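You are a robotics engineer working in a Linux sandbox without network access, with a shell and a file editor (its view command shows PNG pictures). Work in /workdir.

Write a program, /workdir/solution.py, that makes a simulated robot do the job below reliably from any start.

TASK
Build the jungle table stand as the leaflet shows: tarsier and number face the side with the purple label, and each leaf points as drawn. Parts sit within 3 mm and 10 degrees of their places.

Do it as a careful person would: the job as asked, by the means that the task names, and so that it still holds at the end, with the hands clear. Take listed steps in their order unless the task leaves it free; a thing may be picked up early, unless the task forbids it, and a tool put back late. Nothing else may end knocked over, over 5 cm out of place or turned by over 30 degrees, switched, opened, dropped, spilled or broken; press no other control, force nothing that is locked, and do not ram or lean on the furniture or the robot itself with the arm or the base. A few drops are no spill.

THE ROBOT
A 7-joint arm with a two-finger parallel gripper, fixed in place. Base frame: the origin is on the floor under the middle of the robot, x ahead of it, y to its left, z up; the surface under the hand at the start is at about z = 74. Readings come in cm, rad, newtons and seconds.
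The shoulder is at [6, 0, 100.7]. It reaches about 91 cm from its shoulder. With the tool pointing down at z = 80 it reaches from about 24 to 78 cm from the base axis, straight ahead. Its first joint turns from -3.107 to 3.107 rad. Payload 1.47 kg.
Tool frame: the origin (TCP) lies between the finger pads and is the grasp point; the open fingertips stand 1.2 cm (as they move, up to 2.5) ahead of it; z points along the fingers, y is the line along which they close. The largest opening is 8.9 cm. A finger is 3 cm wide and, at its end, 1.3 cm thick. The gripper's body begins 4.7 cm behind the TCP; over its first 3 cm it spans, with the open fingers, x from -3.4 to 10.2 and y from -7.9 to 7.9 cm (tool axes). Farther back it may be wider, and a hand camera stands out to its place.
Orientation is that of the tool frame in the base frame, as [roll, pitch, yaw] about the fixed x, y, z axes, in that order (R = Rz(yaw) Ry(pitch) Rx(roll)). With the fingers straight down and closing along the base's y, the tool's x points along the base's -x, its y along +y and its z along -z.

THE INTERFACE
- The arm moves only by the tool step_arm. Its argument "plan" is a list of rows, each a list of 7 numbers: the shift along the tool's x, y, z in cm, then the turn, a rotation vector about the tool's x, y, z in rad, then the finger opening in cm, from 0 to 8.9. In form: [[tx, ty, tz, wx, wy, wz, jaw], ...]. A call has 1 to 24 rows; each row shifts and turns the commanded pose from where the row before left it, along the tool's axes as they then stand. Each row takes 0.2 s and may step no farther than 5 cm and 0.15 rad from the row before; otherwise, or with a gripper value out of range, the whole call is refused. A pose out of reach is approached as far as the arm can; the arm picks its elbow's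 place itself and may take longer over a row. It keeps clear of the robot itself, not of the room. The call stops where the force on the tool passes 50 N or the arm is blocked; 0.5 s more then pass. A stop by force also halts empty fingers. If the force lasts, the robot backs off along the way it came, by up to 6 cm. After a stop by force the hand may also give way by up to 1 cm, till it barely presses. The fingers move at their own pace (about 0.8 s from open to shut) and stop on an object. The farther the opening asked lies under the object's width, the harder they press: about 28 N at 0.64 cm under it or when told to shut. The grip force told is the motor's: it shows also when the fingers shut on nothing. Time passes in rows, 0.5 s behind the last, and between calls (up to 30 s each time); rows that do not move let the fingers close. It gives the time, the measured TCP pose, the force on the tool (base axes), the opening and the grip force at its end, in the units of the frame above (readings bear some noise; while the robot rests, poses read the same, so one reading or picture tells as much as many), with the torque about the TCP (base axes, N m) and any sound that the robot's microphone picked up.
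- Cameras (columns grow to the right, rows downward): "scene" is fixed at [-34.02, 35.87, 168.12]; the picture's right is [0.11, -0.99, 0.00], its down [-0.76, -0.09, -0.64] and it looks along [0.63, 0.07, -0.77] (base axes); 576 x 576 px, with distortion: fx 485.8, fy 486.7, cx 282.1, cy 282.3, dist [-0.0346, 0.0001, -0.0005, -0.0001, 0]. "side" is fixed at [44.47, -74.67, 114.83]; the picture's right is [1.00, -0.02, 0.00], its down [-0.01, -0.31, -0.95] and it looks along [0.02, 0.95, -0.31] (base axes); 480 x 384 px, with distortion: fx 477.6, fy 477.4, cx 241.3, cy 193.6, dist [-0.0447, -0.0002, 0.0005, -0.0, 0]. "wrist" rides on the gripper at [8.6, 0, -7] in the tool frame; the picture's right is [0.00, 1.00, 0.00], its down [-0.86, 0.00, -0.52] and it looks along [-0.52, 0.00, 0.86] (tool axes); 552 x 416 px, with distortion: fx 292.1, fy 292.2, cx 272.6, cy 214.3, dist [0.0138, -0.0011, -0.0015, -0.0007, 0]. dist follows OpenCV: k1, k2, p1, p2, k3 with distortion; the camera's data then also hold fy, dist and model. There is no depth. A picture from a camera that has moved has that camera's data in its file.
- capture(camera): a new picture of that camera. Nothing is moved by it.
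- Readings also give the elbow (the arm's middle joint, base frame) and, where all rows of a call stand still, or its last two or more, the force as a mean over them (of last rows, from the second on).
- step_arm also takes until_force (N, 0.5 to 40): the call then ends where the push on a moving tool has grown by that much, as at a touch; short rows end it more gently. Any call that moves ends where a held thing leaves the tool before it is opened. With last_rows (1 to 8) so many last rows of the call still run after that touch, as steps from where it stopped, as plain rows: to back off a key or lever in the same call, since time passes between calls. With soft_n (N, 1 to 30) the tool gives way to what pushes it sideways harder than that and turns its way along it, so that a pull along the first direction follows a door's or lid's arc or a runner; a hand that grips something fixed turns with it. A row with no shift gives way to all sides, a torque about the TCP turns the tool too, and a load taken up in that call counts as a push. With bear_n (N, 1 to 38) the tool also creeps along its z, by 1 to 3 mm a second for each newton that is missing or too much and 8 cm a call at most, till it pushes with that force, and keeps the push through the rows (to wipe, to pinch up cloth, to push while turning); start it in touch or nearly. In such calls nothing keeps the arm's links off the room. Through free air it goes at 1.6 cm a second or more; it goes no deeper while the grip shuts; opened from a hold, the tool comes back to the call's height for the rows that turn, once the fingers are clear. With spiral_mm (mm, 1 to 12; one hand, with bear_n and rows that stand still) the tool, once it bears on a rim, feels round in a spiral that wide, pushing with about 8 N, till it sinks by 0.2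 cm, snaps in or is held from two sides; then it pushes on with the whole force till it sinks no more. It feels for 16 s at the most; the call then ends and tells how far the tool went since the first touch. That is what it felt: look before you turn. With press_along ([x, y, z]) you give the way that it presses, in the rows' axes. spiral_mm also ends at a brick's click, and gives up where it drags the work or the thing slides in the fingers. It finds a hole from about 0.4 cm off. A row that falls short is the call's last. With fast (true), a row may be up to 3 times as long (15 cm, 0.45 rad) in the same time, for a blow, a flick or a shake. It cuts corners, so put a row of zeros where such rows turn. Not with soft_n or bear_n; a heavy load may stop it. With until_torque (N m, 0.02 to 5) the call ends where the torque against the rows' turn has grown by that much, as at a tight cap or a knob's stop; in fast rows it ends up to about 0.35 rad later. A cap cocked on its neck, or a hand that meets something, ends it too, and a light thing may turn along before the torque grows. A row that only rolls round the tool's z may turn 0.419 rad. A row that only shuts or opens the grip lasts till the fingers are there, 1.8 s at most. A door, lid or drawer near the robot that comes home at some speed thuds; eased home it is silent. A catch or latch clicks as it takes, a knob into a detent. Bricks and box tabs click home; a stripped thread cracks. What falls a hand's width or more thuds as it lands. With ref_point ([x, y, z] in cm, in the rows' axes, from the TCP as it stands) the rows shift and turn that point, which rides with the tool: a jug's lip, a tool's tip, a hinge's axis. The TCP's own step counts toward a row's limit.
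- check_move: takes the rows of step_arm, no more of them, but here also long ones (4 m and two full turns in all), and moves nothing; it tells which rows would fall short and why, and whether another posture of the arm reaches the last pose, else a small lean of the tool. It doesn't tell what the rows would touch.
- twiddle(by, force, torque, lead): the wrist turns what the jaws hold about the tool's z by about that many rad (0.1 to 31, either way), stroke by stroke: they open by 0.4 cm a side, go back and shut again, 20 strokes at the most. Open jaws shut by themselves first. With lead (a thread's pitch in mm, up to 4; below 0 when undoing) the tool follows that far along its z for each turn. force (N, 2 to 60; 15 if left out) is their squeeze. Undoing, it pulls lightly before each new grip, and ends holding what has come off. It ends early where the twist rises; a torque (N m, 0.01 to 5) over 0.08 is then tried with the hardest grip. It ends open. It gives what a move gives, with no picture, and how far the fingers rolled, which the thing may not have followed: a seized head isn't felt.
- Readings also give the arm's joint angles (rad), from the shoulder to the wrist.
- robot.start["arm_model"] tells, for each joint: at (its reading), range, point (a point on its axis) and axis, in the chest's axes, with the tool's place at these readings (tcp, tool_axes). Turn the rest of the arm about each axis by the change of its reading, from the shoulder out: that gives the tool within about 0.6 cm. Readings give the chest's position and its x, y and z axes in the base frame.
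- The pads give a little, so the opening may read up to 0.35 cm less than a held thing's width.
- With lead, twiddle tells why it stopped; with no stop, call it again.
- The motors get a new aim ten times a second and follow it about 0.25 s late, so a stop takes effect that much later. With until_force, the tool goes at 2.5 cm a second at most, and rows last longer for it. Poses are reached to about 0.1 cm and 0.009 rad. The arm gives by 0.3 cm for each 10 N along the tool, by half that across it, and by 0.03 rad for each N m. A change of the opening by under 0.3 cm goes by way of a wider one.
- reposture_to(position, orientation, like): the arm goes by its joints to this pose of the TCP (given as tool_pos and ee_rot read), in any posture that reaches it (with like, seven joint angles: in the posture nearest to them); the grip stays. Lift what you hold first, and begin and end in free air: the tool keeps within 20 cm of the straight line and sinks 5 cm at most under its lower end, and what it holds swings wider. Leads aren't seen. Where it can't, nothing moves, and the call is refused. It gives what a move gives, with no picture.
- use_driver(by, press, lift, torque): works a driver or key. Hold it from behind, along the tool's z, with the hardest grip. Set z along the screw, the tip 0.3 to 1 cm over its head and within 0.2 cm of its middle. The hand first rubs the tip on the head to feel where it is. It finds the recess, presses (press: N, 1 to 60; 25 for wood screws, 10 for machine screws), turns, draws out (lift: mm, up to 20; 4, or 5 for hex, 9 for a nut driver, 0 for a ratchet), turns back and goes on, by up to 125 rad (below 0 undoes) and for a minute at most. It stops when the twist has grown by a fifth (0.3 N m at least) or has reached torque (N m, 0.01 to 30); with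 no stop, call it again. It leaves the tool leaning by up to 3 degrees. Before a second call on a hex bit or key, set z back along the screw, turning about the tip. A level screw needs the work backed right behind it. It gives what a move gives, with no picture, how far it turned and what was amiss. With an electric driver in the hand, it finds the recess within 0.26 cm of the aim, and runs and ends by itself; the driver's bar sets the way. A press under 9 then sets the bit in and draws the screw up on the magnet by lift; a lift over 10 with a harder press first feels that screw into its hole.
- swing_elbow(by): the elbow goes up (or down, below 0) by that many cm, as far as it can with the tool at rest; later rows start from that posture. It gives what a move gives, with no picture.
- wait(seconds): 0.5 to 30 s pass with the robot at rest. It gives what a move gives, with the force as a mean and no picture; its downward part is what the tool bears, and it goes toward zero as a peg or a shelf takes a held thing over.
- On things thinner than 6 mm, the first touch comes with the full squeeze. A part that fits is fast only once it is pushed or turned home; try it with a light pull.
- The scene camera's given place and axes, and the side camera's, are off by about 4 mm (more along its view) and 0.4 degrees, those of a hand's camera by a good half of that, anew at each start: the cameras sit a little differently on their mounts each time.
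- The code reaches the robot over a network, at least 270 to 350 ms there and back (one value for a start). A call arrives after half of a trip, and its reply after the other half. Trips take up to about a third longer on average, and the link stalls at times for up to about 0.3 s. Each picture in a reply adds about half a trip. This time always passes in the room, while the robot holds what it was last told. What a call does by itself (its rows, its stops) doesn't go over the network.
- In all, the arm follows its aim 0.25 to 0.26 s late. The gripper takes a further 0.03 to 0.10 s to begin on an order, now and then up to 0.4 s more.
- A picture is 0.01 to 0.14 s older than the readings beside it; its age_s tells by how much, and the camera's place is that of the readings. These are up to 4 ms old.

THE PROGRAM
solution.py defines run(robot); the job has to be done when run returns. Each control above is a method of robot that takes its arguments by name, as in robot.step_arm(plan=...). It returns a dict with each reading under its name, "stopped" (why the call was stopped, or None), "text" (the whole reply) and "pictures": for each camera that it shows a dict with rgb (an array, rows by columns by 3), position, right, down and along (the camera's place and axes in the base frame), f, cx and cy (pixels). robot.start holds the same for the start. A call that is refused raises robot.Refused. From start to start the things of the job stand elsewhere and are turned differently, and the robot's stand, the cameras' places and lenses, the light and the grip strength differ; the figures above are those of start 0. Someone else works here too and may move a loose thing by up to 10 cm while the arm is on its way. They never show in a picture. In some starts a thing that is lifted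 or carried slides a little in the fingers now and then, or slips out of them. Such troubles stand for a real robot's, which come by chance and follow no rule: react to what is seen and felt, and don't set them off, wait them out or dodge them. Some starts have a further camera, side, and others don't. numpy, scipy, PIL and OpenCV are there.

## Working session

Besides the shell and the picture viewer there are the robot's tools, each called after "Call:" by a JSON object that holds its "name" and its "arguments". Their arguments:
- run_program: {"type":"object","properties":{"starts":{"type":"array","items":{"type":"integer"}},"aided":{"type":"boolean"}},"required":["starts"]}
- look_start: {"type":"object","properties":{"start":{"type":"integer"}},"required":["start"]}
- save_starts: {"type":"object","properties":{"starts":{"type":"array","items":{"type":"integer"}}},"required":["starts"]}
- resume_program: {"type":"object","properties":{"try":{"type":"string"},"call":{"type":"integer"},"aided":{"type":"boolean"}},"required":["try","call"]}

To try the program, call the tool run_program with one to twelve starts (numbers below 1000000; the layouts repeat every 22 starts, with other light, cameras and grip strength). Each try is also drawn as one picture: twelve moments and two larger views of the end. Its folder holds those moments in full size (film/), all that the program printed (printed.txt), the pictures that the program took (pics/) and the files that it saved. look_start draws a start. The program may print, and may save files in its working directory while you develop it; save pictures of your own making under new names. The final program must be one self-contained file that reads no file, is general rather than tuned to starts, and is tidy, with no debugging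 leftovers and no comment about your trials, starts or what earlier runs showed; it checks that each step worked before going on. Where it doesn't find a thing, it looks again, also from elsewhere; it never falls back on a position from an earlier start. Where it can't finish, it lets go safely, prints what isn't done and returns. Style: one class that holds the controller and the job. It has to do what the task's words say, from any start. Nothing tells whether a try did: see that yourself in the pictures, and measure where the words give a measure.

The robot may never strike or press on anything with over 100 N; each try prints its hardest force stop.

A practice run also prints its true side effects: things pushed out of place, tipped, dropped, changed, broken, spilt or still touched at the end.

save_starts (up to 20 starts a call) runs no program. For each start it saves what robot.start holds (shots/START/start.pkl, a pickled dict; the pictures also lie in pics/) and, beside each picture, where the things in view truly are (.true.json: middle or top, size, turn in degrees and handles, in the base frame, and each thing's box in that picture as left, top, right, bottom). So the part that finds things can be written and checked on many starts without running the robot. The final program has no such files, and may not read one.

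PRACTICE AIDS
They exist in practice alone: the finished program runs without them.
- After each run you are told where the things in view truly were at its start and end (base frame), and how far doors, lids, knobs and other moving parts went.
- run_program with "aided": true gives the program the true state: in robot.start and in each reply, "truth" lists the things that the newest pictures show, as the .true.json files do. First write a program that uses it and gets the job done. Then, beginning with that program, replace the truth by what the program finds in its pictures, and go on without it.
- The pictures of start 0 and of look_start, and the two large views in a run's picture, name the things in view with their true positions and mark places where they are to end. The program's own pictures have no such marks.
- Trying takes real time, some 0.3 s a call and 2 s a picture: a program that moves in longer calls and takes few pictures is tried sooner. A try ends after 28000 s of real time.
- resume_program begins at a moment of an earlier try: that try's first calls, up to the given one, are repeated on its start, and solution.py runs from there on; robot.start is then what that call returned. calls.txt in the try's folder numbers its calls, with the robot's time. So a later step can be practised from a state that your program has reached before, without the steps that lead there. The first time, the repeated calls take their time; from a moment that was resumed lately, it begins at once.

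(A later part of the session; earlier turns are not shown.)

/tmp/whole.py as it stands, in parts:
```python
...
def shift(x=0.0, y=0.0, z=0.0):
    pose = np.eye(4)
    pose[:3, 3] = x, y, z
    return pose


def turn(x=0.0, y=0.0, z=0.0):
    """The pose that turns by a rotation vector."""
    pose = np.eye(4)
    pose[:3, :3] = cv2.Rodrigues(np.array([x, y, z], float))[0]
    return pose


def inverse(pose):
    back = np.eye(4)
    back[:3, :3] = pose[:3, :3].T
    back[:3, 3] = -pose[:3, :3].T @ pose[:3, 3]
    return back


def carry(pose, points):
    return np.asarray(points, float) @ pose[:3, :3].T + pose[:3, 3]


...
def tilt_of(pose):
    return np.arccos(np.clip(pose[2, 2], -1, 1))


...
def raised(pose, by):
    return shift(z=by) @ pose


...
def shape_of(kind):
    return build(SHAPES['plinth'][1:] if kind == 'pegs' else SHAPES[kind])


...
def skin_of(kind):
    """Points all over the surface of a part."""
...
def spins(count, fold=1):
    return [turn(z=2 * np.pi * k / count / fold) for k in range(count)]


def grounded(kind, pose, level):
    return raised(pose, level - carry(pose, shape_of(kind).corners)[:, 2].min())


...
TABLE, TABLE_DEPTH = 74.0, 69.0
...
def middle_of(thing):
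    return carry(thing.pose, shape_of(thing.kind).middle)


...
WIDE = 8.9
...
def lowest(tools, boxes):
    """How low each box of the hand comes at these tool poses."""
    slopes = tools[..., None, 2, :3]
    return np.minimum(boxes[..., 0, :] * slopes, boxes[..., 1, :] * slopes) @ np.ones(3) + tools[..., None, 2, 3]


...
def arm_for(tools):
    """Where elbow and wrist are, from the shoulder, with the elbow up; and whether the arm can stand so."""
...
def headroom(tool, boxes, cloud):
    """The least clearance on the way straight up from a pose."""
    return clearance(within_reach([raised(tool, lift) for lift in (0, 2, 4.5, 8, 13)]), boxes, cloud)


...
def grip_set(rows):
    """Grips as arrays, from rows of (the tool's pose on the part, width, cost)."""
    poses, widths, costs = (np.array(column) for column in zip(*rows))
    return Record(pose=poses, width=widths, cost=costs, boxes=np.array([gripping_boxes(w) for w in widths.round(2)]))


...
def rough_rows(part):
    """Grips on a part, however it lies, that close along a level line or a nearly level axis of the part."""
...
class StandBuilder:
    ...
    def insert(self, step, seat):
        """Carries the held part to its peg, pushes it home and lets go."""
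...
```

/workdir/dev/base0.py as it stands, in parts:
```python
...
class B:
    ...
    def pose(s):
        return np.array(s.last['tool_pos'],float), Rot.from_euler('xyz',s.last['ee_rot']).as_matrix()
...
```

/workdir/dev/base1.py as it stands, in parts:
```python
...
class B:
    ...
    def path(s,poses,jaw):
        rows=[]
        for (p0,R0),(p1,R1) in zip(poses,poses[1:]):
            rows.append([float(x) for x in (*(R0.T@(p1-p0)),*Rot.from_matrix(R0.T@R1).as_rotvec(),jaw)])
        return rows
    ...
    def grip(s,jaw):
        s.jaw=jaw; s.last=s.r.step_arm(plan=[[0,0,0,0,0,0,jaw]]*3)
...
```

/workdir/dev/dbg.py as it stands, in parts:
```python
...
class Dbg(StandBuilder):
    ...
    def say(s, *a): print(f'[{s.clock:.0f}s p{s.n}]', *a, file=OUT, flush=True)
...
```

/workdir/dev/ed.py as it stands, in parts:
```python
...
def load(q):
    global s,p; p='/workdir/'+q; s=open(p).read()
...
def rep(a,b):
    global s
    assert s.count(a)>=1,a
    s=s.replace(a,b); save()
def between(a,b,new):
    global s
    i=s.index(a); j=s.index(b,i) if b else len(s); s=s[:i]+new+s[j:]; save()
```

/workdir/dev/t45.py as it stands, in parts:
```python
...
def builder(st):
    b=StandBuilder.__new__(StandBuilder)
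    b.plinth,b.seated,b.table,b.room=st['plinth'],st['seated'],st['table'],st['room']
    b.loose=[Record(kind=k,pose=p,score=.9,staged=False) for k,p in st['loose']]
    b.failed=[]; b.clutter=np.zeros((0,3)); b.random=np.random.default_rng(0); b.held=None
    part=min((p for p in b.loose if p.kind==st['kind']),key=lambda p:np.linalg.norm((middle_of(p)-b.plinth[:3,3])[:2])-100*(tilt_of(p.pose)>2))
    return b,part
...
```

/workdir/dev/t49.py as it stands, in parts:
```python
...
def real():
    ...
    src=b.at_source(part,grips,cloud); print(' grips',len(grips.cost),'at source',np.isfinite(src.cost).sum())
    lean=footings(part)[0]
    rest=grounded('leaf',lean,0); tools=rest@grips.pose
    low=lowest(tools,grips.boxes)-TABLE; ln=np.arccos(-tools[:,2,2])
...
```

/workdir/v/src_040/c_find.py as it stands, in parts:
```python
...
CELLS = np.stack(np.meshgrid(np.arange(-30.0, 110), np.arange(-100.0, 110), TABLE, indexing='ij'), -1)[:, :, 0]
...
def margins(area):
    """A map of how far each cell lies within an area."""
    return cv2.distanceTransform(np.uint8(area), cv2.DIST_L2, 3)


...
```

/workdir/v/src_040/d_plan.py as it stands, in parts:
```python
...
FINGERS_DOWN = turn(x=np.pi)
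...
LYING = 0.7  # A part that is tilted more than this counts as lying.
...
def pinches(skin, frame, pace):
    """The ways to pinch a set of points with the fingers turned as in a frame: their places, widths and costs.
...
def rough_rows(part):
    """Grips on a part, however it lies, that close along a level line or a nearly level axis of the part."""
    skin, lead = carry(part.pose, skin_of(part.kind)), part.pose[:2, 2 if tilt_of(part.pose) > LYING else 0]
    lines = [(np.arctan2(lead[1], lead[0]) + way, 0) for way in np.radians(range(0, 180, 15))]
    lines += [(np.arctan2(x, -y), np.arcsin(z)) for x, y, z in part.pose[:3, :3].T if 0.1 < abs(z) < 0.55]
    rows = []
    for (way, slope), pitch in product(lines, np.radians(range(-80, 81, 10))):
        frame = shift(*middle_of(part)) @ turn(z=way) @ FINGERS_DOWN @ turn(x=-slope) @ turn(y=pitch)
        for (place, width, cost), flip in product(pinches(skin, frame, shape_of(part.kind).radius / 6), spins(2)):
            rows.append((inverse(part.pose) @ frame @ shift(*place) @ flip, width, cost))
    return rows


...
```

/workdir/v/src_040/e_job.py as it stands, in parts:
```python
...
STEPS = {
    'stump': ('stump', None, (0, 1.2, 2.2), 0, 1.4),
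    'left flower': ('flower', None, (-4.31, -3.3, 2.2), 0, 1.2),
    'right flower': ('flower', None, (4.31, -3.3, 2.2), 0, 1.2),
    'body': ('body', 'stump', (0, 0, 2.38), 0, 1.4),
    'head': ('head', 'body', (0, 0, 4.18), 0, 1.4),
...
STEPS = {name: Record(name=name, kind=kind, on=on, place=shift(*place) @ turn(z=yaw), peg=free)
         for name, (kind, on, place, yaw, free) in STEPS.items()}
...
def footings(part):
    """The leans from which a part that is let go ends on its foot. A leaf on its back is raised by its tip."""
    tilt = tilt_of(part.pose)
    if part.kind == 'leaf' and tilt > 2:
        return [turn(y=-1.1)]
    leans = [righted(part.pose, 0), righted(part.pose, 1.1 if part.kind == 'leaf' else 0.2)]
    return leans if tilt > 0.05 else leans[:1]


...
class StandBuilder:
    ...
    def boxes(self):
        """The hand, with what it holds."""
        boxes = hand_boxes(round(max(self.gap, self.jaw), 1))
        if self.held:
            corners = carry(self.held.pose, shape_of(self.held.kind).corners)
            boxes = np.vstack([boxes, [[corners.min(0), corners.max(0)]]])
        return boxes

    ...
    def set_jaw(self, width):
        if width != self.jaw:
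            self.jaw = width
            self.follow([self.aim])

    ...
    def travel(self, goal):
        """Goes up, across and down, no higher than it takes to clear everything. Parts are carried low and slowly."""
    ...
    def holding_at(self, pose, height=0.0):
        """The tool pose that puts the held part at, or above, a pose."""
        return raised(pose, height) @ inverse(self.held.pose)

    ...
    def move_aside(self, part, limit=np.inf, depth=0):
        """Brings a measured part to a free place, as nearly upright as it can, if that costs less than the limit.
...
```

```bash
cd /workdir; python3 - <<'E'
import sys; sys.path.insert(0,'dev')
from ed import *
load('src/d_plan.py')
rep("""    skin, lead = carry(part.pose, skin_of(part.kind)), part.pose[:2, 2 if tilt_of(part.pose) > LYING else 0]
""","""    skin, on_its_side = carry(part.pose, skin_of(part.kind)), LYING < tilt_of(part.pose) < np.pi - LYING
    lead = part.pose[:2, 2 if on_its_side else 0]
""")
E
grep -n "on_its_side" src/d_plan.py; cd dev; OMP_NUM_THREADS=1 python3 t49.py 2>/dev/null | sed 's/np.float64//g'; grep -n "leaf" shapes.py | head; grep -n "def grounded" -A8 ../src/*.py
```

```text
278:    skin, on_its_side = carry(part.pose, skin_of(part.kind)), LYING < tilt_of(part.pose) < np.pi - LYING
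279:    lead = part.pose[:2, 2 if on_its_side else 0]
## 040_start46:169 [ 71.98 -20.04  74.61] tilt 170.0 plinth [48.21  2.06 74.  ] [ 0.17 -0.03 -0.98]
 grips 372 at source 118
 floor-ok at both 0 with arm at source 0 leans []
 spots {((72.0), (-22.0)), ((82.0), (-19.0)), ((75.0), (-32.0))}
 flip None anywhere 5.02283388887538 2
## 040_start46:177 [ 72.02 -21.03  74.59] tilt 170.0 plinth [48.21  2.06 74.  ] [ 0.17 -0.03 -0.98]
 grips 372 at source 110
 floor-ok at both 0 with arm at source 0 leans []
 spots {((72.0), (-22.0)), ((82.0), (-19.0)), ((75.0), (-32.0))}
 flip None anywhere 5.006111386165611 1
## 040_start56:239 [67.9  47.98 74.6 ] tilt 170.0 plinth [43.71 30.32 74.  ] [ 0.18 -0.04 -0.98]
 grips 322 at source 51
 floor-ok at both 0 with arm at source 0 leans []
 spots {((67.0), (48.0)), ((80.0), (28.0)), ((77.0), (39.0))}
 flip None anywhere 5.2216505364267904 1
## 040_start56:247 [67.   48.02 74.63] tilt 170.0 plinth [43.71 30.32 74.  ] [ 0.17  0.03 -0.98]
 grips 346 at source 77
 floor-ok at both 0 with arm at source 0 leans []
 spots {((67.0), (48.0)), ((80.0), (28.0)), ((77.0), (39.0))}
 flip None anywhere 4.335226683628881 1
## 040_start57:220 [80.   21.96 74.6 ] tilt 170.0 plinth [44.56 32.08 74.  ] [ 0.17 -0.03 -0.98]
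 grips 372 at source 70
 floor-ok at both 0 with arm at source 0 leans []
 spots {((82.0), (21.0)), ((75.0), (29.0)), ((73.0), (39.0))}
 flip None anywhere 5.018090831094191 1
## 040_start57:228 [74.08 35.98 74.65] tilt 170.0 plinth [44.56 32.08 74.  ] [ 0.17  0.04 -0.98]
 grips 312 at source 64
 floor-ok at both 0 with arm at source 0 leans []
 spots {((82.0), (21.0)), ((75.0), (29.0)), ((73.0), (39.0))}
 flip None anywhere 4.4707470078341 1
40:'leaf': '''[
41:        ('leaf', lathe((P(r,1.35), 0), (P(r), P(h,1.2)))),
42:        ('leaf', blade((P(x0,1.0), P(z0,0.5)), (P(x1,7.9), P(z1,2.7)), P(w,3.7), P(t,0.3), P(be,0.9), P(fu,0.85))),
46:        ('leaf', lathe((P(r,1.35), 0), (P(r), P(h,2.8)))),
../src/a_geo.py:240:def grounded(kind, pose, level):
../src/a_geo.py-241-    return raised(pose, level - carry(pose, shape_of(kind).corners)[:, 2].min())
../src/a_geo.py-242-
../src/a_geo.py-243-
../src/a_geo.py-244-@lru_cache(None)
../src/a_geo.py-245-def leans_of(kind, lying):
../src/a_geo.py-246-    """The ways in which a part may stand, and if asked also lie, on a level surface."""
../src/a_geo.py-247-    downs = [-UP, turn(y=-0.36)[:3, :3] @ -UP] if kind == 'leaf' else [-UP]
../src/a_geo.py-248-    if lying:
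```

```bash
cd /workdir/dev; cat > t50.py <<'E'
from t49 import *
st=real()[0]; b,part=builder(st)
ideal=Record(kind='leaf',pose=grounded('leaf',turn(y=np.radians(190.5)),TABLE)) 
print(grounded('leaf',turn(y=np.radians(190.5)),0)[:3,3], carry(part.pose,shape_of('leaf').corners)[:,2].min())
for p in (part,Record(kind='leaf',pose=grounded('leaf',turn(y=np.radians(190.5)),0))):
  grips=grip_set(rough_rows(p))
  for a in (-1.0,-1.1,-1.2):
    rest=grounded('leaf',turn(y=a),0); out=[]
    def m(pose):
        tools=pose@grips.pose; low=lowest(tools,grips.boxes)-max(TABLE,carry(pose,shape_of('leaf').corners)[:,2].min()); return np.minimum(low[:,0],low[:,3]),low[:,[2,5,6,7,8,9]].min(1),np.arccos(-tools[:,2,2].clip(-1,1)),tools
    t0,r0,l0,T0=m(p.pose); t1,r1,l1,T1=m(rest)
    s=np.min([t0-.1,r0-1.6,(1.5-l0)*5,t1-.1,r1-1.6,(1.5-l1)*5],0)
    print('lean',a,'n',(s>0).sum())
    for k in np.argsort(-s)[:4]: print('  ',grips.pose[k][:3,3],f'w{grips.width[k]:.1f} c{grips.cost[k]:.1f}',np.array([t0[k],r0[k],np.degrees(l0[k]),t1[k],r1[k],np.degrees(l1[k])]))
E
OMP_NUM_THREADS=1 python3 t50.py
```

```text
[0.   0.   1.41] 73.94638342561575
lean -1.0 n 0
   [ 6.15 -0.04  0.1 ] w3.7 c9.3 [  0.1   -6.65  70.   -70.52 -67.42  42.78]
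   [ 5.56 -0.06 -0.51] w3.7 c8.2 [  0.14  -2.59  50.   -71.01 -69.49  62.77]
   [6.  0.4 0.5] w3.8 c4.7 [  0.    -8.48  80.   -71.29 -68.32  36.35]
   [ 5.99 -0.45  0.18] w3.8 c6.5 [  0.    -6.75  70.   -71.32 -68.77  44.87]
lean -1.1 n 0
   [ 6.15 -0.04  0.1 ] w3.7 c9.3 [  0.1   -6.65  70.   -70.18 -66.75  37.05]
   [ 5.56 -0.06 -0.51] w3.7 c8.2 [  0.14  -2.59  50.   -70.74 -68.56  57.05]
   [6.  0.4 0.5] w3.8 c4.7 [  0.    -8.48  80.   -70.98 -67.76  31.26]
   [6.  0.4 0.5] w3.8 c4.7 [  0.    -0.69  80.   -70.98 -68.64  31.26]
lean -1.2 n 0
   [ 6.15 -0.04  0.1 ] w3.7 c9.3 [  0.1   -6.65  70.   -69.88 -66.16  31.32]
   [ 6.15 -0.04  0.1 ] w3.7 c9.3 [  0.1    0.7   70.   -69.88 -68.54  31.32]
   [ 5.56 -0.06 -0.51] w3.7 c8.2 [  0.14  -2.59  50.   -70.51 -67.93  51.32]
   [6.  0.4 0.5] w3.8 c4.7 [  0.    -0.69  80.   -70.69 -67.27  26.4 ]
lean -1.0 n 0
   [ 4.4   0.   -0.84] w3.7 c9.4 [-73.83 -72.21  30.   -71.48 -72.61  82.2 ]
   [6.19 0.   0.17] w3.7 c8.3 [-73.92 -73.32  70.   -70.39 -71.44  42.2 ]
   [ 6.01 -0.41  0.22] w3.8 c9.4 [-73.99 -73.39  70.   -71.34 -72.24  44.67]
   [ 5.96  0.   -0.24] w3.7 c11.1 [-73.82 -71.95  60.   -70.68 -73.87  52.2 ]
lean -1.1 n 0
   [ 4.4   0.   -0.84] w3.7 c9.4 [-73.83 -72.21  30.   -71.33 -71.56  76.47]
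   [ 5.96  0.   -0.24] w3.7 c11.1 [-73.82 -71.95  60.   -70.37 -72.35  46.47]
   [ 4.47  0.   -0.76] w3.7 c4.4 [-73.83 -70.08  20.   -70.85 -73.15  86.47]
   [6.19 0.   0.17] w3.7 c8.3 [-73.92 -73.32  70.   -70.06 -69.86  36.47]
lean -1.2 n 0
   [ 5.96  0.   -0.24] w3.7 c11.1 [-73.82 -71.95  60.   -70.11 -70.83  40.75]
   [ 4.4   0.   -0.84] w3.7 c9.4 [-73.83 -72.21  30.   -71.2  -70.7   70.75]
   [ 4.47  0.   -0.76] w3.7 c4.4 [-73.83 -70.08  20.   -70.77 -71.55  80.75]
   [ 4.57  0.01 -0.63] w3.8 c4.3 [-73.92 -70.18  20.   -71.53 -72.57  81.41]
```

```bash
cd /workdir/dev; sed -i "s/grounded('leaf',lean,0)/grounded('leaf',lean,TABLE)/" t49.py; sed -i "s/turn(y=a),0)/turn(y=a),TABLE)/; s/Record(kind='leaf',pose=grounded('leaf',turn(y=np.radians(190.5)),0))/ideal/" t50.py; OMP_NUM_THREADS=1 python3 t50.py;  OMP_NUM_THREADS=1 python3 t49.py 2>/dev/null | sed 's/np.float64//g' | grep -v spots
```

```text
[0.   0.   1.41] 73.94638342561575
lean -1.0 n 0
   [ 5.93  0.34 -0.05] w3.8 c9.6 [ 0.2   0.8  70.    2.4   1.39 45.55]
   [ 6.15 -0.04  0.1 ] w3.7 c9.3 [ 0.1   0.7  70.    3.48  2.33 42.78]
   [5.55 0.24 0.02] w3.8 c7.2 [ 0.06  0.66 70.    2.12  1.11 45.55]
   [ 5.99 -0.45  0.18] w3.8 c6.5 [ 0.    0.6  70.    2.68  1.66 44.87]
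lean -1.1 n 0
   [ 5.79 -0.39 -0.18] w3.8 c8.4 [ 0.05  1.92 60.    2.69  0.81 48.97]
   [ 5.93  0.34 -0.05] w3.8 c9.6 [ 0.2   0.8  70.    2.71  2.95 40.18]
   [ 6.15 -0.04  0.1 ] w3.7 c9.3 [ 0.1   0.7  70.    3.82  3.91 37.05]
   [5.55 0.24 0.02] w3.8 c7.2 [ 0.06  0.66 70.    2.41  2.64 40.18]
lean -1.2 n 1
   [ 4.42 -0.07 -0.73] w3.7 c4.7 [ 0.1   3.85 20.    3.17  2.27 81.32]
   [ 5.79 -0.39 -0.18] w3.8 c8.4 [ 0.05  1.92 60.    2.91  2.29 43.56]
   [ 4.52 -0.05 -0.62] w3.8 c4.1 [ 0.02  3.76 20.    2.48  1.3  81.92]
   [ 4.33 -0.14 -0.72] w3.8 c7.9 [ 0.09  3.83 20.    2.2   0.98 82.04]
lean -1.0 n 0
   [ 4.4   0.   -0.84] w3.7 c9.4 [ 0.17  1.79 30.    2.52  1.39 82.2 ]
   [6.19 0.   0.17] w3.7 c8.3 [ 0.08  0.68 70.    3.61  2.56 42.2 ]
   [ 6.01 -0.41  0.22] w3.8 c9.4 [ 0.01  0.61 70.    2.66  1.76 44.67]
   [ 5.96  0.   -0.24] w3.7 c11.1 [ 0.18  2.05 60.    3.32  0.13 52.2 ]
lean -1.1 n 2
   [ 4.4   0.   -0.84] w3.7 c9.4 [ 0.17  1.79 30.    2.67  2.44 76.47]
   [ 5.96  0.   -0.24] w3.7 c11.1 [ 0.18  2.05 60.    3.63  1.65 46.47]
   [ 4.47  0.   -0.76] w3.7 c4.4 [ 0.17  3.92 20.    3.15  0.85 86.47]
   [6.19 0.   0.17] w3.7 c8.3 [ 0.08  0.68 70.    3.94  4.14 36.47]
lean -1.2 n 3
   [ 5.96  0.   -0.24] w3.7 c11.1 [ 0.18  2.05 60.    3.89  3.17 40.75]
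   [ 4.4   0.   -0.84] w3.7 c9.4 [ 0.17  1.79 30.    2.8   3.3  70.75]
   [ 4.47  0.   -0.76] w3.7 c4.4 [ 0.17  3.92 20.    3.23  2.45 80.75]
   [ 4.57  0.01 -0.63] w3.8 c4.3 [ 0.08  3.82 20.    2.47  1.43 81.41]
## 040_start46:169 [ 71.98 -20.04  74.61] tilt 170.0 plinth [48.21  2.06 74.  ] [ 0.17 -0.03 -0.98]
 grips 372 at source 118
 floor-ok at both 0 with arm at source 0 leans []
 flip None anywhere 5.02283388887538 2
## 040_start46:177 [ 72.02 -21.03  74.59] tilt 170.0 plinth [48.21  2.06 74.  ] [ 0.17 -0.03 -0.98]
 grips 372 at source 110
 floor-ok at both 0 with arm at source 0 leans []
 flip None anywhere 5.006111386165611 1
## 040_start56:239 [67.9  47.98 74.6 ] tilt 170.0 plinth [43.71 30.32 74.  ] [ 0.18 -0.04 -0.98]
 grips 322 at source 51
 floor-ok at both 0 with arm at source 0 leans []
 flip None anywhere 5.2216505364267904 1
## 040_start56:247 [67.   48.02 74.63] tilt 170.0 plinth [43.71 30.32 74.  ] [ 0.17  0.03 -0.98]
 grips 346 at source 77
 floor-ok at both 0 with arm at source 0 leans []
 flip None anywhere 4.335226683628881 1
## 040_start57:220 [80.   21.96 74.6 ] tilt 170.0 plinth [44.56 32.08 74.  ] [ 0.17 -0.03 -0.98]
 grips 372 at source 70
 floor-ok at both 0 with arm at source 0 leans []
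 flip None anywhere 5.018090831094191 1
## 040_start57:228 [74.08 35.98 74.65] tilt 170.0 plinth [44.56 32.08 74.  ] [ 0.17  0.04 -0.98]
 grips 312 at source 64
 floor-ok at both 0 with arm at source 0 leans []
 flip None anywhere 4.4707470078341 1
```

```bash
cd /workdir; python3 - <<'E'
import sys; sys.path.insert(0,'dev')
from ed import *
load('src/d_plan.py')
between('''def rough_rows(part):''','''def pushing_rows''','''def rough_rows(part):
    """Grips on a part, however it lies, that close along a level line or a nearly level axis of the part.

    Few grips can turn over a part that is upside down, so there they are set more closely.
    """
    skin, tilt = carry(part.pose, skin_of(part.kind)), tilt_of(part.pose)
    upside_down = tilt > np.pi - LYING
    lead = part.pose[:2, 0 if upside_down or tilt < LYING else 2]
    lines = [(np.arctan2(lead[1], lead[0]) + way, 0) for way in np.radians(range(0, 180, 15))]
    lines += [(np.arctan2(x, -y), np.arcsin(z)) for x, y, z in part.pose[:3, :3].T if 0.1 < abs(z) < 0.55]
    rows, pace = [], shape_of(part.kind).radius / (18 if upside_down else 6)
    for (way, slope), pitch in product(lines, np.radians(range(-80, 81, 5 if upside_down else 10))):
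        frame = shift(*middle_of(part)) @ turn(z=way) @ FINGERS_DOWN @ turn(x=-slope) @ turn(y=pitch)
        for (place, width, cost), flip in product(pinches(skin, frame, pace), spins(2)):
            rows.append((inverse(part.pose) @ frame @ shift(*place) @ flip, width, cost))
    return rows


''')
E
sed -n 272,296p src/d_plan.py; cat dev/ed.py; cd dev; OMP_NUM_THREADS=1 python3 t49.py 2>/dev/null | sed 's/np.float64//g' | grep -v spots
```

```text
    good = (inside > 0.25) & (skew < 0.3) & (width > 0.7) & (width < 7.5) & ~blocked
    return zip(np.c_[aside, centre, tip - fingertip(width.clip(max=WIDE))[:, None]][good], width[good], cost[good])


def rough_rows(part):
    """Grips on a part, however it lies, that close along a level line or a nearly level axis of the part.

    Few grips can turn over a part that is upside down, so there they are set more closely.
    """
    skin, tilt = carry(part.pose, skin_of(part.kind)), tilt_of(part.pose)
    upside_down = tilt > np.pi - LYING
    lead = part.pose[:2, 0 if upside_down or tilt < LYING else 2]
    lines = [(np.arctan2(lead[1], lead[0]) + way, 0) for way in np.radians(range(0, 180, 15))]
    lines += [(np.arctan2(x, -y), np.arcsin(z)) for x, y, z in part.pose[:3, :3].T if 0.1 < abs(z) < 0.55]
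    rows, pace = [], shape_of(part.kind).radius / (18 if upside_down else 6)
    for (way, slope), pitch in product(lines, np.radians(range(-80, 81, 5 if upside_down else 10))):
        frame = shift(*middle_of(part)) @ turn(z=way) @ FINGERS_DOWN @ turn(x=-slope) @ turn(y=pitch)
        for (place, width, cost), flip in product(pinches(skin, frame, pace), spins(2)):
            rows.append((inverse(part.pose) @ frame @ shift(*place) @ flip, width, cost))
    return rows


def pushing_rows(part, way):
    """The ways to set the closed fingers just behind a part. Those that meet it low, fully and centrally cost least."""
    skin, fingers, rows = carry(part.pose, skin_of(part.kind)), hand_boxes(0.0)[:6], []
s=p=None
def load(q):
    global s,p; p='/workdir/'+q; s=open(p).read()
def save(): open(p,'w').write(s)
def rep(a,b):
    global s
    assert s.count(a)>=1,a
    s=s.replace(a,b); save()
def between(a,b,new):
    global s
    i=s.index(a); j=s.index(b,i) if b else len(s); s=s[:i]+new+s[j:]; save()
## 040_start46:169 [ 71.98 -20.04  74.61] tilt 170.0 plinth [48.21  2.06 74.  ] [ 0.17 -0.03 -0.98]
 grips 3422 at source 962
 floor-ok at both 2 with arm at source 0 leans [(25, 82), (30, 77)]
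 flip None anywhere 3.9732201010483146 5
## 040_start46:177 [ 72.02 -21.03  74.59] tilt 170.0 plinth [48.21  2.06 74.  ] [ 0.17 -0.03 -0.98]
 grips 3448 at source 878
 floor-ok at both 2 with arm at source 0 leans [(25, 82), (30, 77)]
 flip None anywhere 3.94239219576731 3
## 040_start56:239 [67.9  47.98 74.6 ] tilt 170.0 plinth [43.71 30.32 74.  ] [ 0.18 -0.04 -0.98]
 grips 3142 at source 457
 floor-ok at both 3 with arm at source 0 leans [(24, 81), (29, 76)]
 flip None anywhere 3.8910897679826637 4
## 040_start56:247 [67.   48.02 74.63] tilt 170.0 plinth [43.71 30.32 74.  ] [ 0.17  0.03 -0.98]
 grips 3242 at source 600
 floor-ok at both 3 with arm at source 0 leans [(24, 81), (29, 76)]
 flip None anywhere 4.022377436058222 3
## 040_start57:220 [80.   21.96 74.6 ] tilt 170.0 plinth [44.56 32.08 74.  ] [ 0.17 -0.03 -0.98]
 grips 3440 at source 541
 floor-ok at both 2 with arm at source 0 leans [(24, 82), (29, 77)]
 flip None anywhere 3.9165171203097686 4
## 040_start57:228 [74.08 35.98 74.65] tilt 170.0 plinth [44.56 32.08 74.  ] [ 0.17  0.04 -0.98]
 grips 3082 at source 587
 floor-ok at both 5 with arm at source 0 leans [(24, 81), (29, 76), (29, 78)]
 flip None anywhere 4.103268344334022 3
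```

```bash
cd /workdir; cp v/src_040/d_plan.py src/d_plan.py; python3 - <<'E'
import sys; sys.path.insert(0,'dev')
from ed import *
load('src/d_plan.py')
rep("""    skin, lead = carry(part.pose, skin_of(part.kind)), part.pose[:2, 2 if tilt_of(part.pose) > LYING else 0]
""","""    skin, on_its_side = carry(part.pose, skin_of(part.kind)), LYING < tilt_of(part.pose) < np.pi - LYING
    lead = part.pose[:2, 2 if on_its_side else 0]
""")
load('src/e_job.py')
rep('''A leaf on its back is raised by its tip."""''','''A leaf on its back is raised by its ring."""''')
rep("return [turn(y=-1.1)]","return [turn(y=1.1), turn(y=1.45)]")
E
cd dev; sed -i "s/lean=footings(part)\[0\]/lean=footings(part)[int(sys.argv[1])]/" t49.py; for k in 0 1; do OMP_NUM_THREADS=1 python3 t49.py $k 2>/dev/null | sed 's/np.float64//g' | grep -v spots; done
```

```text
## 040_start46:169 [ 71.98 -20.04  74.61] tilt 170.0 plinth [48.21  2.06 74.  ] [ 0.17 -0.03 -0.98]
 grips 372 at source 118
 floor-ok at both 0 with arm at source 0 leans []
 flip None anywhere 3.6563151443835578 2
## 040_start46:177 [ 72.02 -21.03  74.59] tilt 170.0 plinth [48.21  2.06 74.  ] [ 0.17 -0.03 -0.98]
 grips 372 at source 110
 floor-ok at both 0 with arm at source 0 leans []
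 flip None anywhere 3.598712337165008 1
## 040_start56:239 [67.9  47.98 74.6 ] tilt 170.0 plinth [43.71 30.32 74.  ] [ 0.18 -0.04 -0.98]
 grips 322 at source 51
 floor-ok at both 0 with arm at source 0 leans []
 flip None anywhere 3.4850224205753406 1
## 040_start56:247 [67.   48.02 74.63] tilt 170.0 plinth [43.71 30.32 74.  ] [ 0.17  0.03 -0.98]
 grips 346 at source 77
 floor-ok at both 0 with arm at source 0 leans []
 flip None anywhere 3.317331150348936 1
## 040_start57:220 [80.   21.96 74.6 ] tilt 170.0 plinth [44.56 32.08 74.  ] [ 0.17 -0.03 -0.98]
 grips 372 at source 70
 floor-ok at both 0 with arm at source 0 leans []
 flip None anywhere 3.5981778197079857 1
## 040_start57:228 [74.08 35.98 74.65] tilt 170.0 plinth [44.56 32.08 74.  ] [ 0.17  0.04 -0.98]
 grips 312 at source 64
 floor-ok at both 0 with arm at source 0 leans []
 flip None anywhere 3.247160587580996 1
## 040_start46:169 [ 71.98 -20.04  74.61] tilt 170.0 plinth [48.21  2.06 74.  ] [ 0.17 -0.03 -0.98]
 grips 372 at source 118
 floor-ok at both 18 with arm at source 11 leans [(30, 76), (30, 77), (30, 80), (60, 46), (60, 49)]
 flip 9.83338036082717 anywhere 2.980857410426924 2
## 040_start46:177 [ 72.02 -21.03  74.59] tilt 170.0 plinth [48.21  2.06 74.  ] [ 0.17 -0.03 -0.98]
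 grips 372 at source 110
 floor-ok at both 18 with arm at source 11 leans [(30, 76), (30, 77), (30, 80), (60, 46), (60, 49)]
 flip 9.913202276809738 anywhere 2.8653321802957388 1
## 040_start56:239 [67.9  47.98 74.6 ] tilt 170.0 plinth [43.71 30.32 74.  ] [ 0.18 -0.04 -0.98]
 grips 322 at source 51
 floor-ok at both 11 with arm at source 5 leans [(29, 77), (29, 78), (29, 80), (59, 49)]
 flip 10.15348518548928 anywhere 2.9110411146545685 1
## 040_start56:247 [67.   48.02 74.63] tilt 170.0 plinth [43.71 30.32 74.  ] [ 0.17  0.03 -0.98]
 grips 346 at source 77
 floor-ok at both 21 with arm at source 15 leans [(29, 76), (29, 77), (29, 80), (59, 46), (59, 49), (59, 55), (69, 36)]
 flip 8.366653477856932 anywhere 2.749898871851804 1
## 040_start57:220 [80.   21.96 74.6 ] tilt 170.0 plinth [44.56 32.08 74.  ] [ 0.17 -0.03 -0.98]
 grips 372 at source 70
 floor-ok at both 18 with arm at source 9 leans [(29, 76), (29, 77), (29, 80), (59, 46), (59, 49)]
 flip 10.02048309302191 anywhere 2.858491393732442 1
## 040_start57:228 [74.08 35.98 74.65] tilt 170.0 plinth [44.56 32.08 74.  ] [ 0.17  0.04 -0.98]
 grips 312 at source 64
 floor-ok at both 16 with arm at source 9 leans [(29, 76), (29, 77), (29, 80), (59, 46), (59, 49), (59, 55)]
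 flip 11.282035826990342 anywhere 2.7149202592867283 1
```

```bash
cd /workdir/dev; sed -i "s/for a in (-1.0,-1.1,-1.2)/for a in (1.2,1.35,1.45,1.55,1.65)/; s/for k in np.argsort(-s)\[:4\]/for k in sorted(np.flatnonzero(s>0),key=lambda k:grips.cost[k])[:4]/" t50.py; OMP_NUM_THREADS=1 python3 t50.py
```

```text
[0.   0.   1.41] 73.94638342561575
lean 1.2 n 0
lean 1.35 n 10
   [-0.02  0.04 -1.72] w2.7 c2.7 [ 0.19  1.86 30.    4.21  2.46 83.53]
   [-0.05 -0.08 -1.73] w2.7 c3.7 [ 0.19  1.86 30.    4.94  3.71 82.57]
   [-1.1  -0.07 -1.5 ] w2.7 c4.0 [ 0.13  2.03 60.    5.13  1.9  52.57]
   [-0.16  0.08 -2.1 ] w2.7 c5.0 [ 0.53  2.21 30.    4.25  2.5  83.53]
lean 1.45 n 18
   [-0.02  0.04 -1.72] w2.7 c2.7 [ 0.19  1.86 30.    4.53  4.05 77.83]
   [-1.04  0.31 -1.5 ] w2.7 c3.2 [ 0.13  2.03 60.    4.83  2.92 49.08]
   [-0.05 -0.08 -1.73] w2.7 c3.7 [ 0.19  1.86 30.    5.29  5.02 76.84]
   [-1.1  -0.07 -1.5 ] w2.7 c4.0 [ 0.13  2.03 60.    5.61  3.6  46.84]
lean 1.55 n 33
   [-0.02  0.04 -1.72] w2.7 c2.7 [ 0.19  1.86 30.    4.81  5.07 72.13]
   [ 0.42 -0.07 -1.51] w2.7 c2.8 [ 0.12  3.93 20.    5.47  4.65 81.11]
   [-1.04  0.31 -1.5 ] w2.7 c3.2 [ 0.13  2.03 60.    5.22  4.56 43.59]
   [ 0.37 -0.06 -1.9 ] w2.7 c3.5 [ 0.49  4.31 20.    4.75  3.48 81.78]
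lean 1.65 n 54
   [-0.7   0.22 -1.6 ] w2.7 c2.6 [ 0.15  4.62 10.    6.37  4.01 85.72]
   [-0.02  0.04 -1.72] w2.7 c2.7 [ 0.19  1.86 30.    5.03  6.02 66.43]
   [ 0.42 -0.07 -1.51] w2.7 c2.8 [ 0.12  3.93 20.    5.64  5.56 75.38]
   [ 0.06 -0.07 -1.62] w2.7 c3.0 [ 0.31  4.78 10.    6.39  4.39 85.38]
lean 1.2 n 0
lean 1.35 n 14
   [-0.02 -0.   -1.72] w2.7 c2.8 [ 0.17  1.85 30.    4.96  3.58 83.15]
   [-1.08 -0.   -1.51] w2.7 c3.4 [ 0.11  2.01 60.    5.15  1.79 53.15]
   [-0.    0.12 -1.72] w2.7 c4.9 [ 0.18  1.85 30.    4.23  2.34 84.05]
   [-0.54 -0.25 -1.95] w2.7 c5.4 [ 0.3   1.98 30.    4.71  2.82 84.05]
lean 1.45 n 25
   [-0.02 -0.   -1.72] w2.7 c2.8 [ 0.17  1.85 30.    5.29  4.95 77.42]
   [-1.08 -0.   -1.51] w2.7 c3.4 [ 0.11  2.01 60.    5.61  3.48 47.42]
   [-0.    0.12 -1.72] w2.7 c4.9 [ 0.18  1.85 30.    4.54  3.99 78.37]
   [-0.54 -0.25 -1.95] w2.7 c5.4 [ 0.3   1.98 30.    5.05  4.5  78.37]
lean 1.55 n 38
   [ 0.45 -0.   -1.5 ] w2.7 c2.1 [ 0.1   3.91 20.    5.47  4.49 81.69]
   [-0.02 -0.   -1.72] w2.7 c2.8 [ 0.17  1.85 30.    5.58  5.98 71.69]
   [-1.08 -0.   -1.51] w2.7 c3.4 [ 0.11  2.01 60.    6.01  5.13 41.69]
   [ 0.38 -0.   -1.89] w2.7 c3.5 [ 0.48  4.29 20.    5.52  4.55 81.69]
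lean 1.65 n 44
   [ 0.45 -0.   -1.5 ] w2.7 c2.1 [ 0.1   3.91 20.    5.64  5.49 75.96]
   [-0.02 -0.   -1.72] w2.7 c2.8 [ 0.17  1.85 30.    5.81  6.95 65.96]
   [-1.08 -0.   -1.51] w2.7 c3.4 [ 0.11  2.01 60.    6.36  6.73 35.96]
   [ 0.38 -0.   -1.89] w2.7 c3.5 [ 0.48  4.29 20.    5.73  5.58 75.96]
```

```bash
cd /workdir; python3 - <<'E'
import sys; sys.path.insert(0,'dev')
from ed import *
load('src/e_job.py')
rep('''A leaf on its back is raised by its ring."""''','''A leaf on its back is stood on its tip."""''')
rep("return [turn(y=1.1), turn(y=1.45)]","return [turn(y=np.pi / 2)]")
E
grep -n "def find_parts" -A32 src/c_find.py
cat > dev/flip_tail.py <<'E'

for name in list(STEPS):
    if name not in ('low left cane', 'low right cane', 'left leaf', 'right leaf'): del STEPS[name]
_ins = Dbg.insert
Dbg.dropped = Counter()
RNG = np.random.default_rng(int(time.time() * 1000) % 100000)
def insert(s, step, seat):
    s.dropped[step.name] += 1
    if not (step.kind == 'leaf' and s.dropped[step.name] <= 1): return _ins(s, step, seat)
    s.tries[step.name] = 0
    cloud = s.cloud(); tree = cKDTree(cloud[:, :2])
    spots = CELLS[(margins(s.table.top) > 12)]; spots = spots[tree.query(spots[:, :2])[0] > 5]
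    for k in range(20000):
        pose = shift(*spots[RNG.integers(len(spots))]) @ grounded('leaf', turn(z=RNG.uniform(0, 6.3)) @ turn(y=-1.75), RNG.uniform(3, 9))
        goal = s.holding_at(pose); arm = arm_for(np.array([goal, raised(goal, 6)]))
        if arm.can.all() and arm.roll.max() < 2.2 and arm.bend.min() > 0.1 and lowest(goal, s.boxes()).min() > TABLE + 3 and headroom(goal, s.boxes(), cloud) > 2: break
    else:
        s.say('no drop pose'); return _ins(s, step, seat)
    s.travel(goal)
    kind, width = s.held.kind, s.held.width
    s.say('DROP', kind, 0, (s.tool @ s.held.pose)[:3, 3])
    s.held, s.lost_at = None, s.tool[:3, 3]
    s.set_jaw(WIDE)
    raise RuntimeError('drop')
Dbg.insert = insert
E
cat dev/dbg.py dev/flip_tail.py > dev/dbgf.py; python3 dev/make.py dbgf; cd dev; cat > t51.py <<'E'
from t49 import *
for st in real():
    b,part=builder(st); b.tries=Counter(); t=time.time(); out=[]
    def pick(p,grip): out.append(f'c{grip.cost:.0f} w{grip.width:.1f} lean {np.degrees(np.pi-tilt_of(p.pose@grip.pose)):.0f} -> {np.degrees(np.pi-tilt_of(grip.goal@grip.pose)):.0f}')
    def set_down(pose,staged): out.append(f'{pose[:3,3].round()}t{np.degrees(tilt_of(pose)):.0f}')
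    b.pick,b.set_down=pick,set_down
    b.move_aside(part); print(st['name'],out,round(time.time()-t))
E
OMP_NUM_THREADS=1 python3 t51.py
```

```text
332:def find_parts(views, table, kinds, known, lying, near=None):
333-    """What may be parts of these kinds beside the known things: the best first, and no two in one place."""
334-    sure, unsure = [], []
335-    for view, (colours, family) in product(views, FAMILIES.items()):
336-        for blob in blobs(view, colours, table, 0.9, 60, solids_of(known + sure)) if set(family) & set(kinds) else []:
337-            spot = on_level(view, blob.pixel, TABLE + 3.5)[0]
338-            if near is not None and np.linalg.norm((spot - near)[:2]) > 13:
339-                continue
340-            others = solids_of(known + sure)
341-            floors = {TABLE + 0.25, floor_under(spot, others)} if lying else {TABLE + 0.25}
342-            guesses = [guess for kind, floor in product(family, floors)
343-                       if kind in kinds and blob.area > 0.22 * shape_of(kind).radius ** 2
344-                       for guess in try_poses(kind, rests_of(kind, lying), view, blob, floor)
345-                       if guess.score > 0.35 and floor_under(middle_of(guess), others) <= floor]
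346-            guesses = sorted(guesses, key=lambda guess: -guess.score)[:8 if lying else 3]
347-            tried = [refine(guess.kind, guess.pose, views, others) for guess in guesses]
348-            if tried:
349-                best = max(tried, key=lambda guess: guess.score)
350-                (sure if best.score > 0.62 else unsure).append(best)
351-    found = []
352-    for guess in sorted(sure + unsure, key=lambda guess: -guess.score):
353-        if (guess.score > 0.3 and cell_value(table.top, middle_of(guess))
354-                and all(apart(guess, other) > 2 for other in known + found if other.kind != 'plinth')):
355-            found.append(guess)
356-    return found
2237 lines
040_start46:169 ['c14 w2.7 lean 30 -> 71', '[ 71. -23.  82.]t90'] 3
040_start46:177 ['c14 w2.7 lean 30 -> 71', '[ 71. -23.  82.]t90'] 2
040_start56:239 ['c18 w2.7 lean 30 -> 71', '[79. 27. 82.]t90'] 2
040_start56:247 ['c16 w2.7 lean 30 -> 71', '[67. 47. 82.]t90'] 3
040_start57:220 ['c16 w2.7 lean 60 -> 42', '[74. 28. 82.]t90'] 2
040_start57:228 ['c16 w2.7 lean 30 -> 71', '[74. 30. 82.]t90'] 2
```

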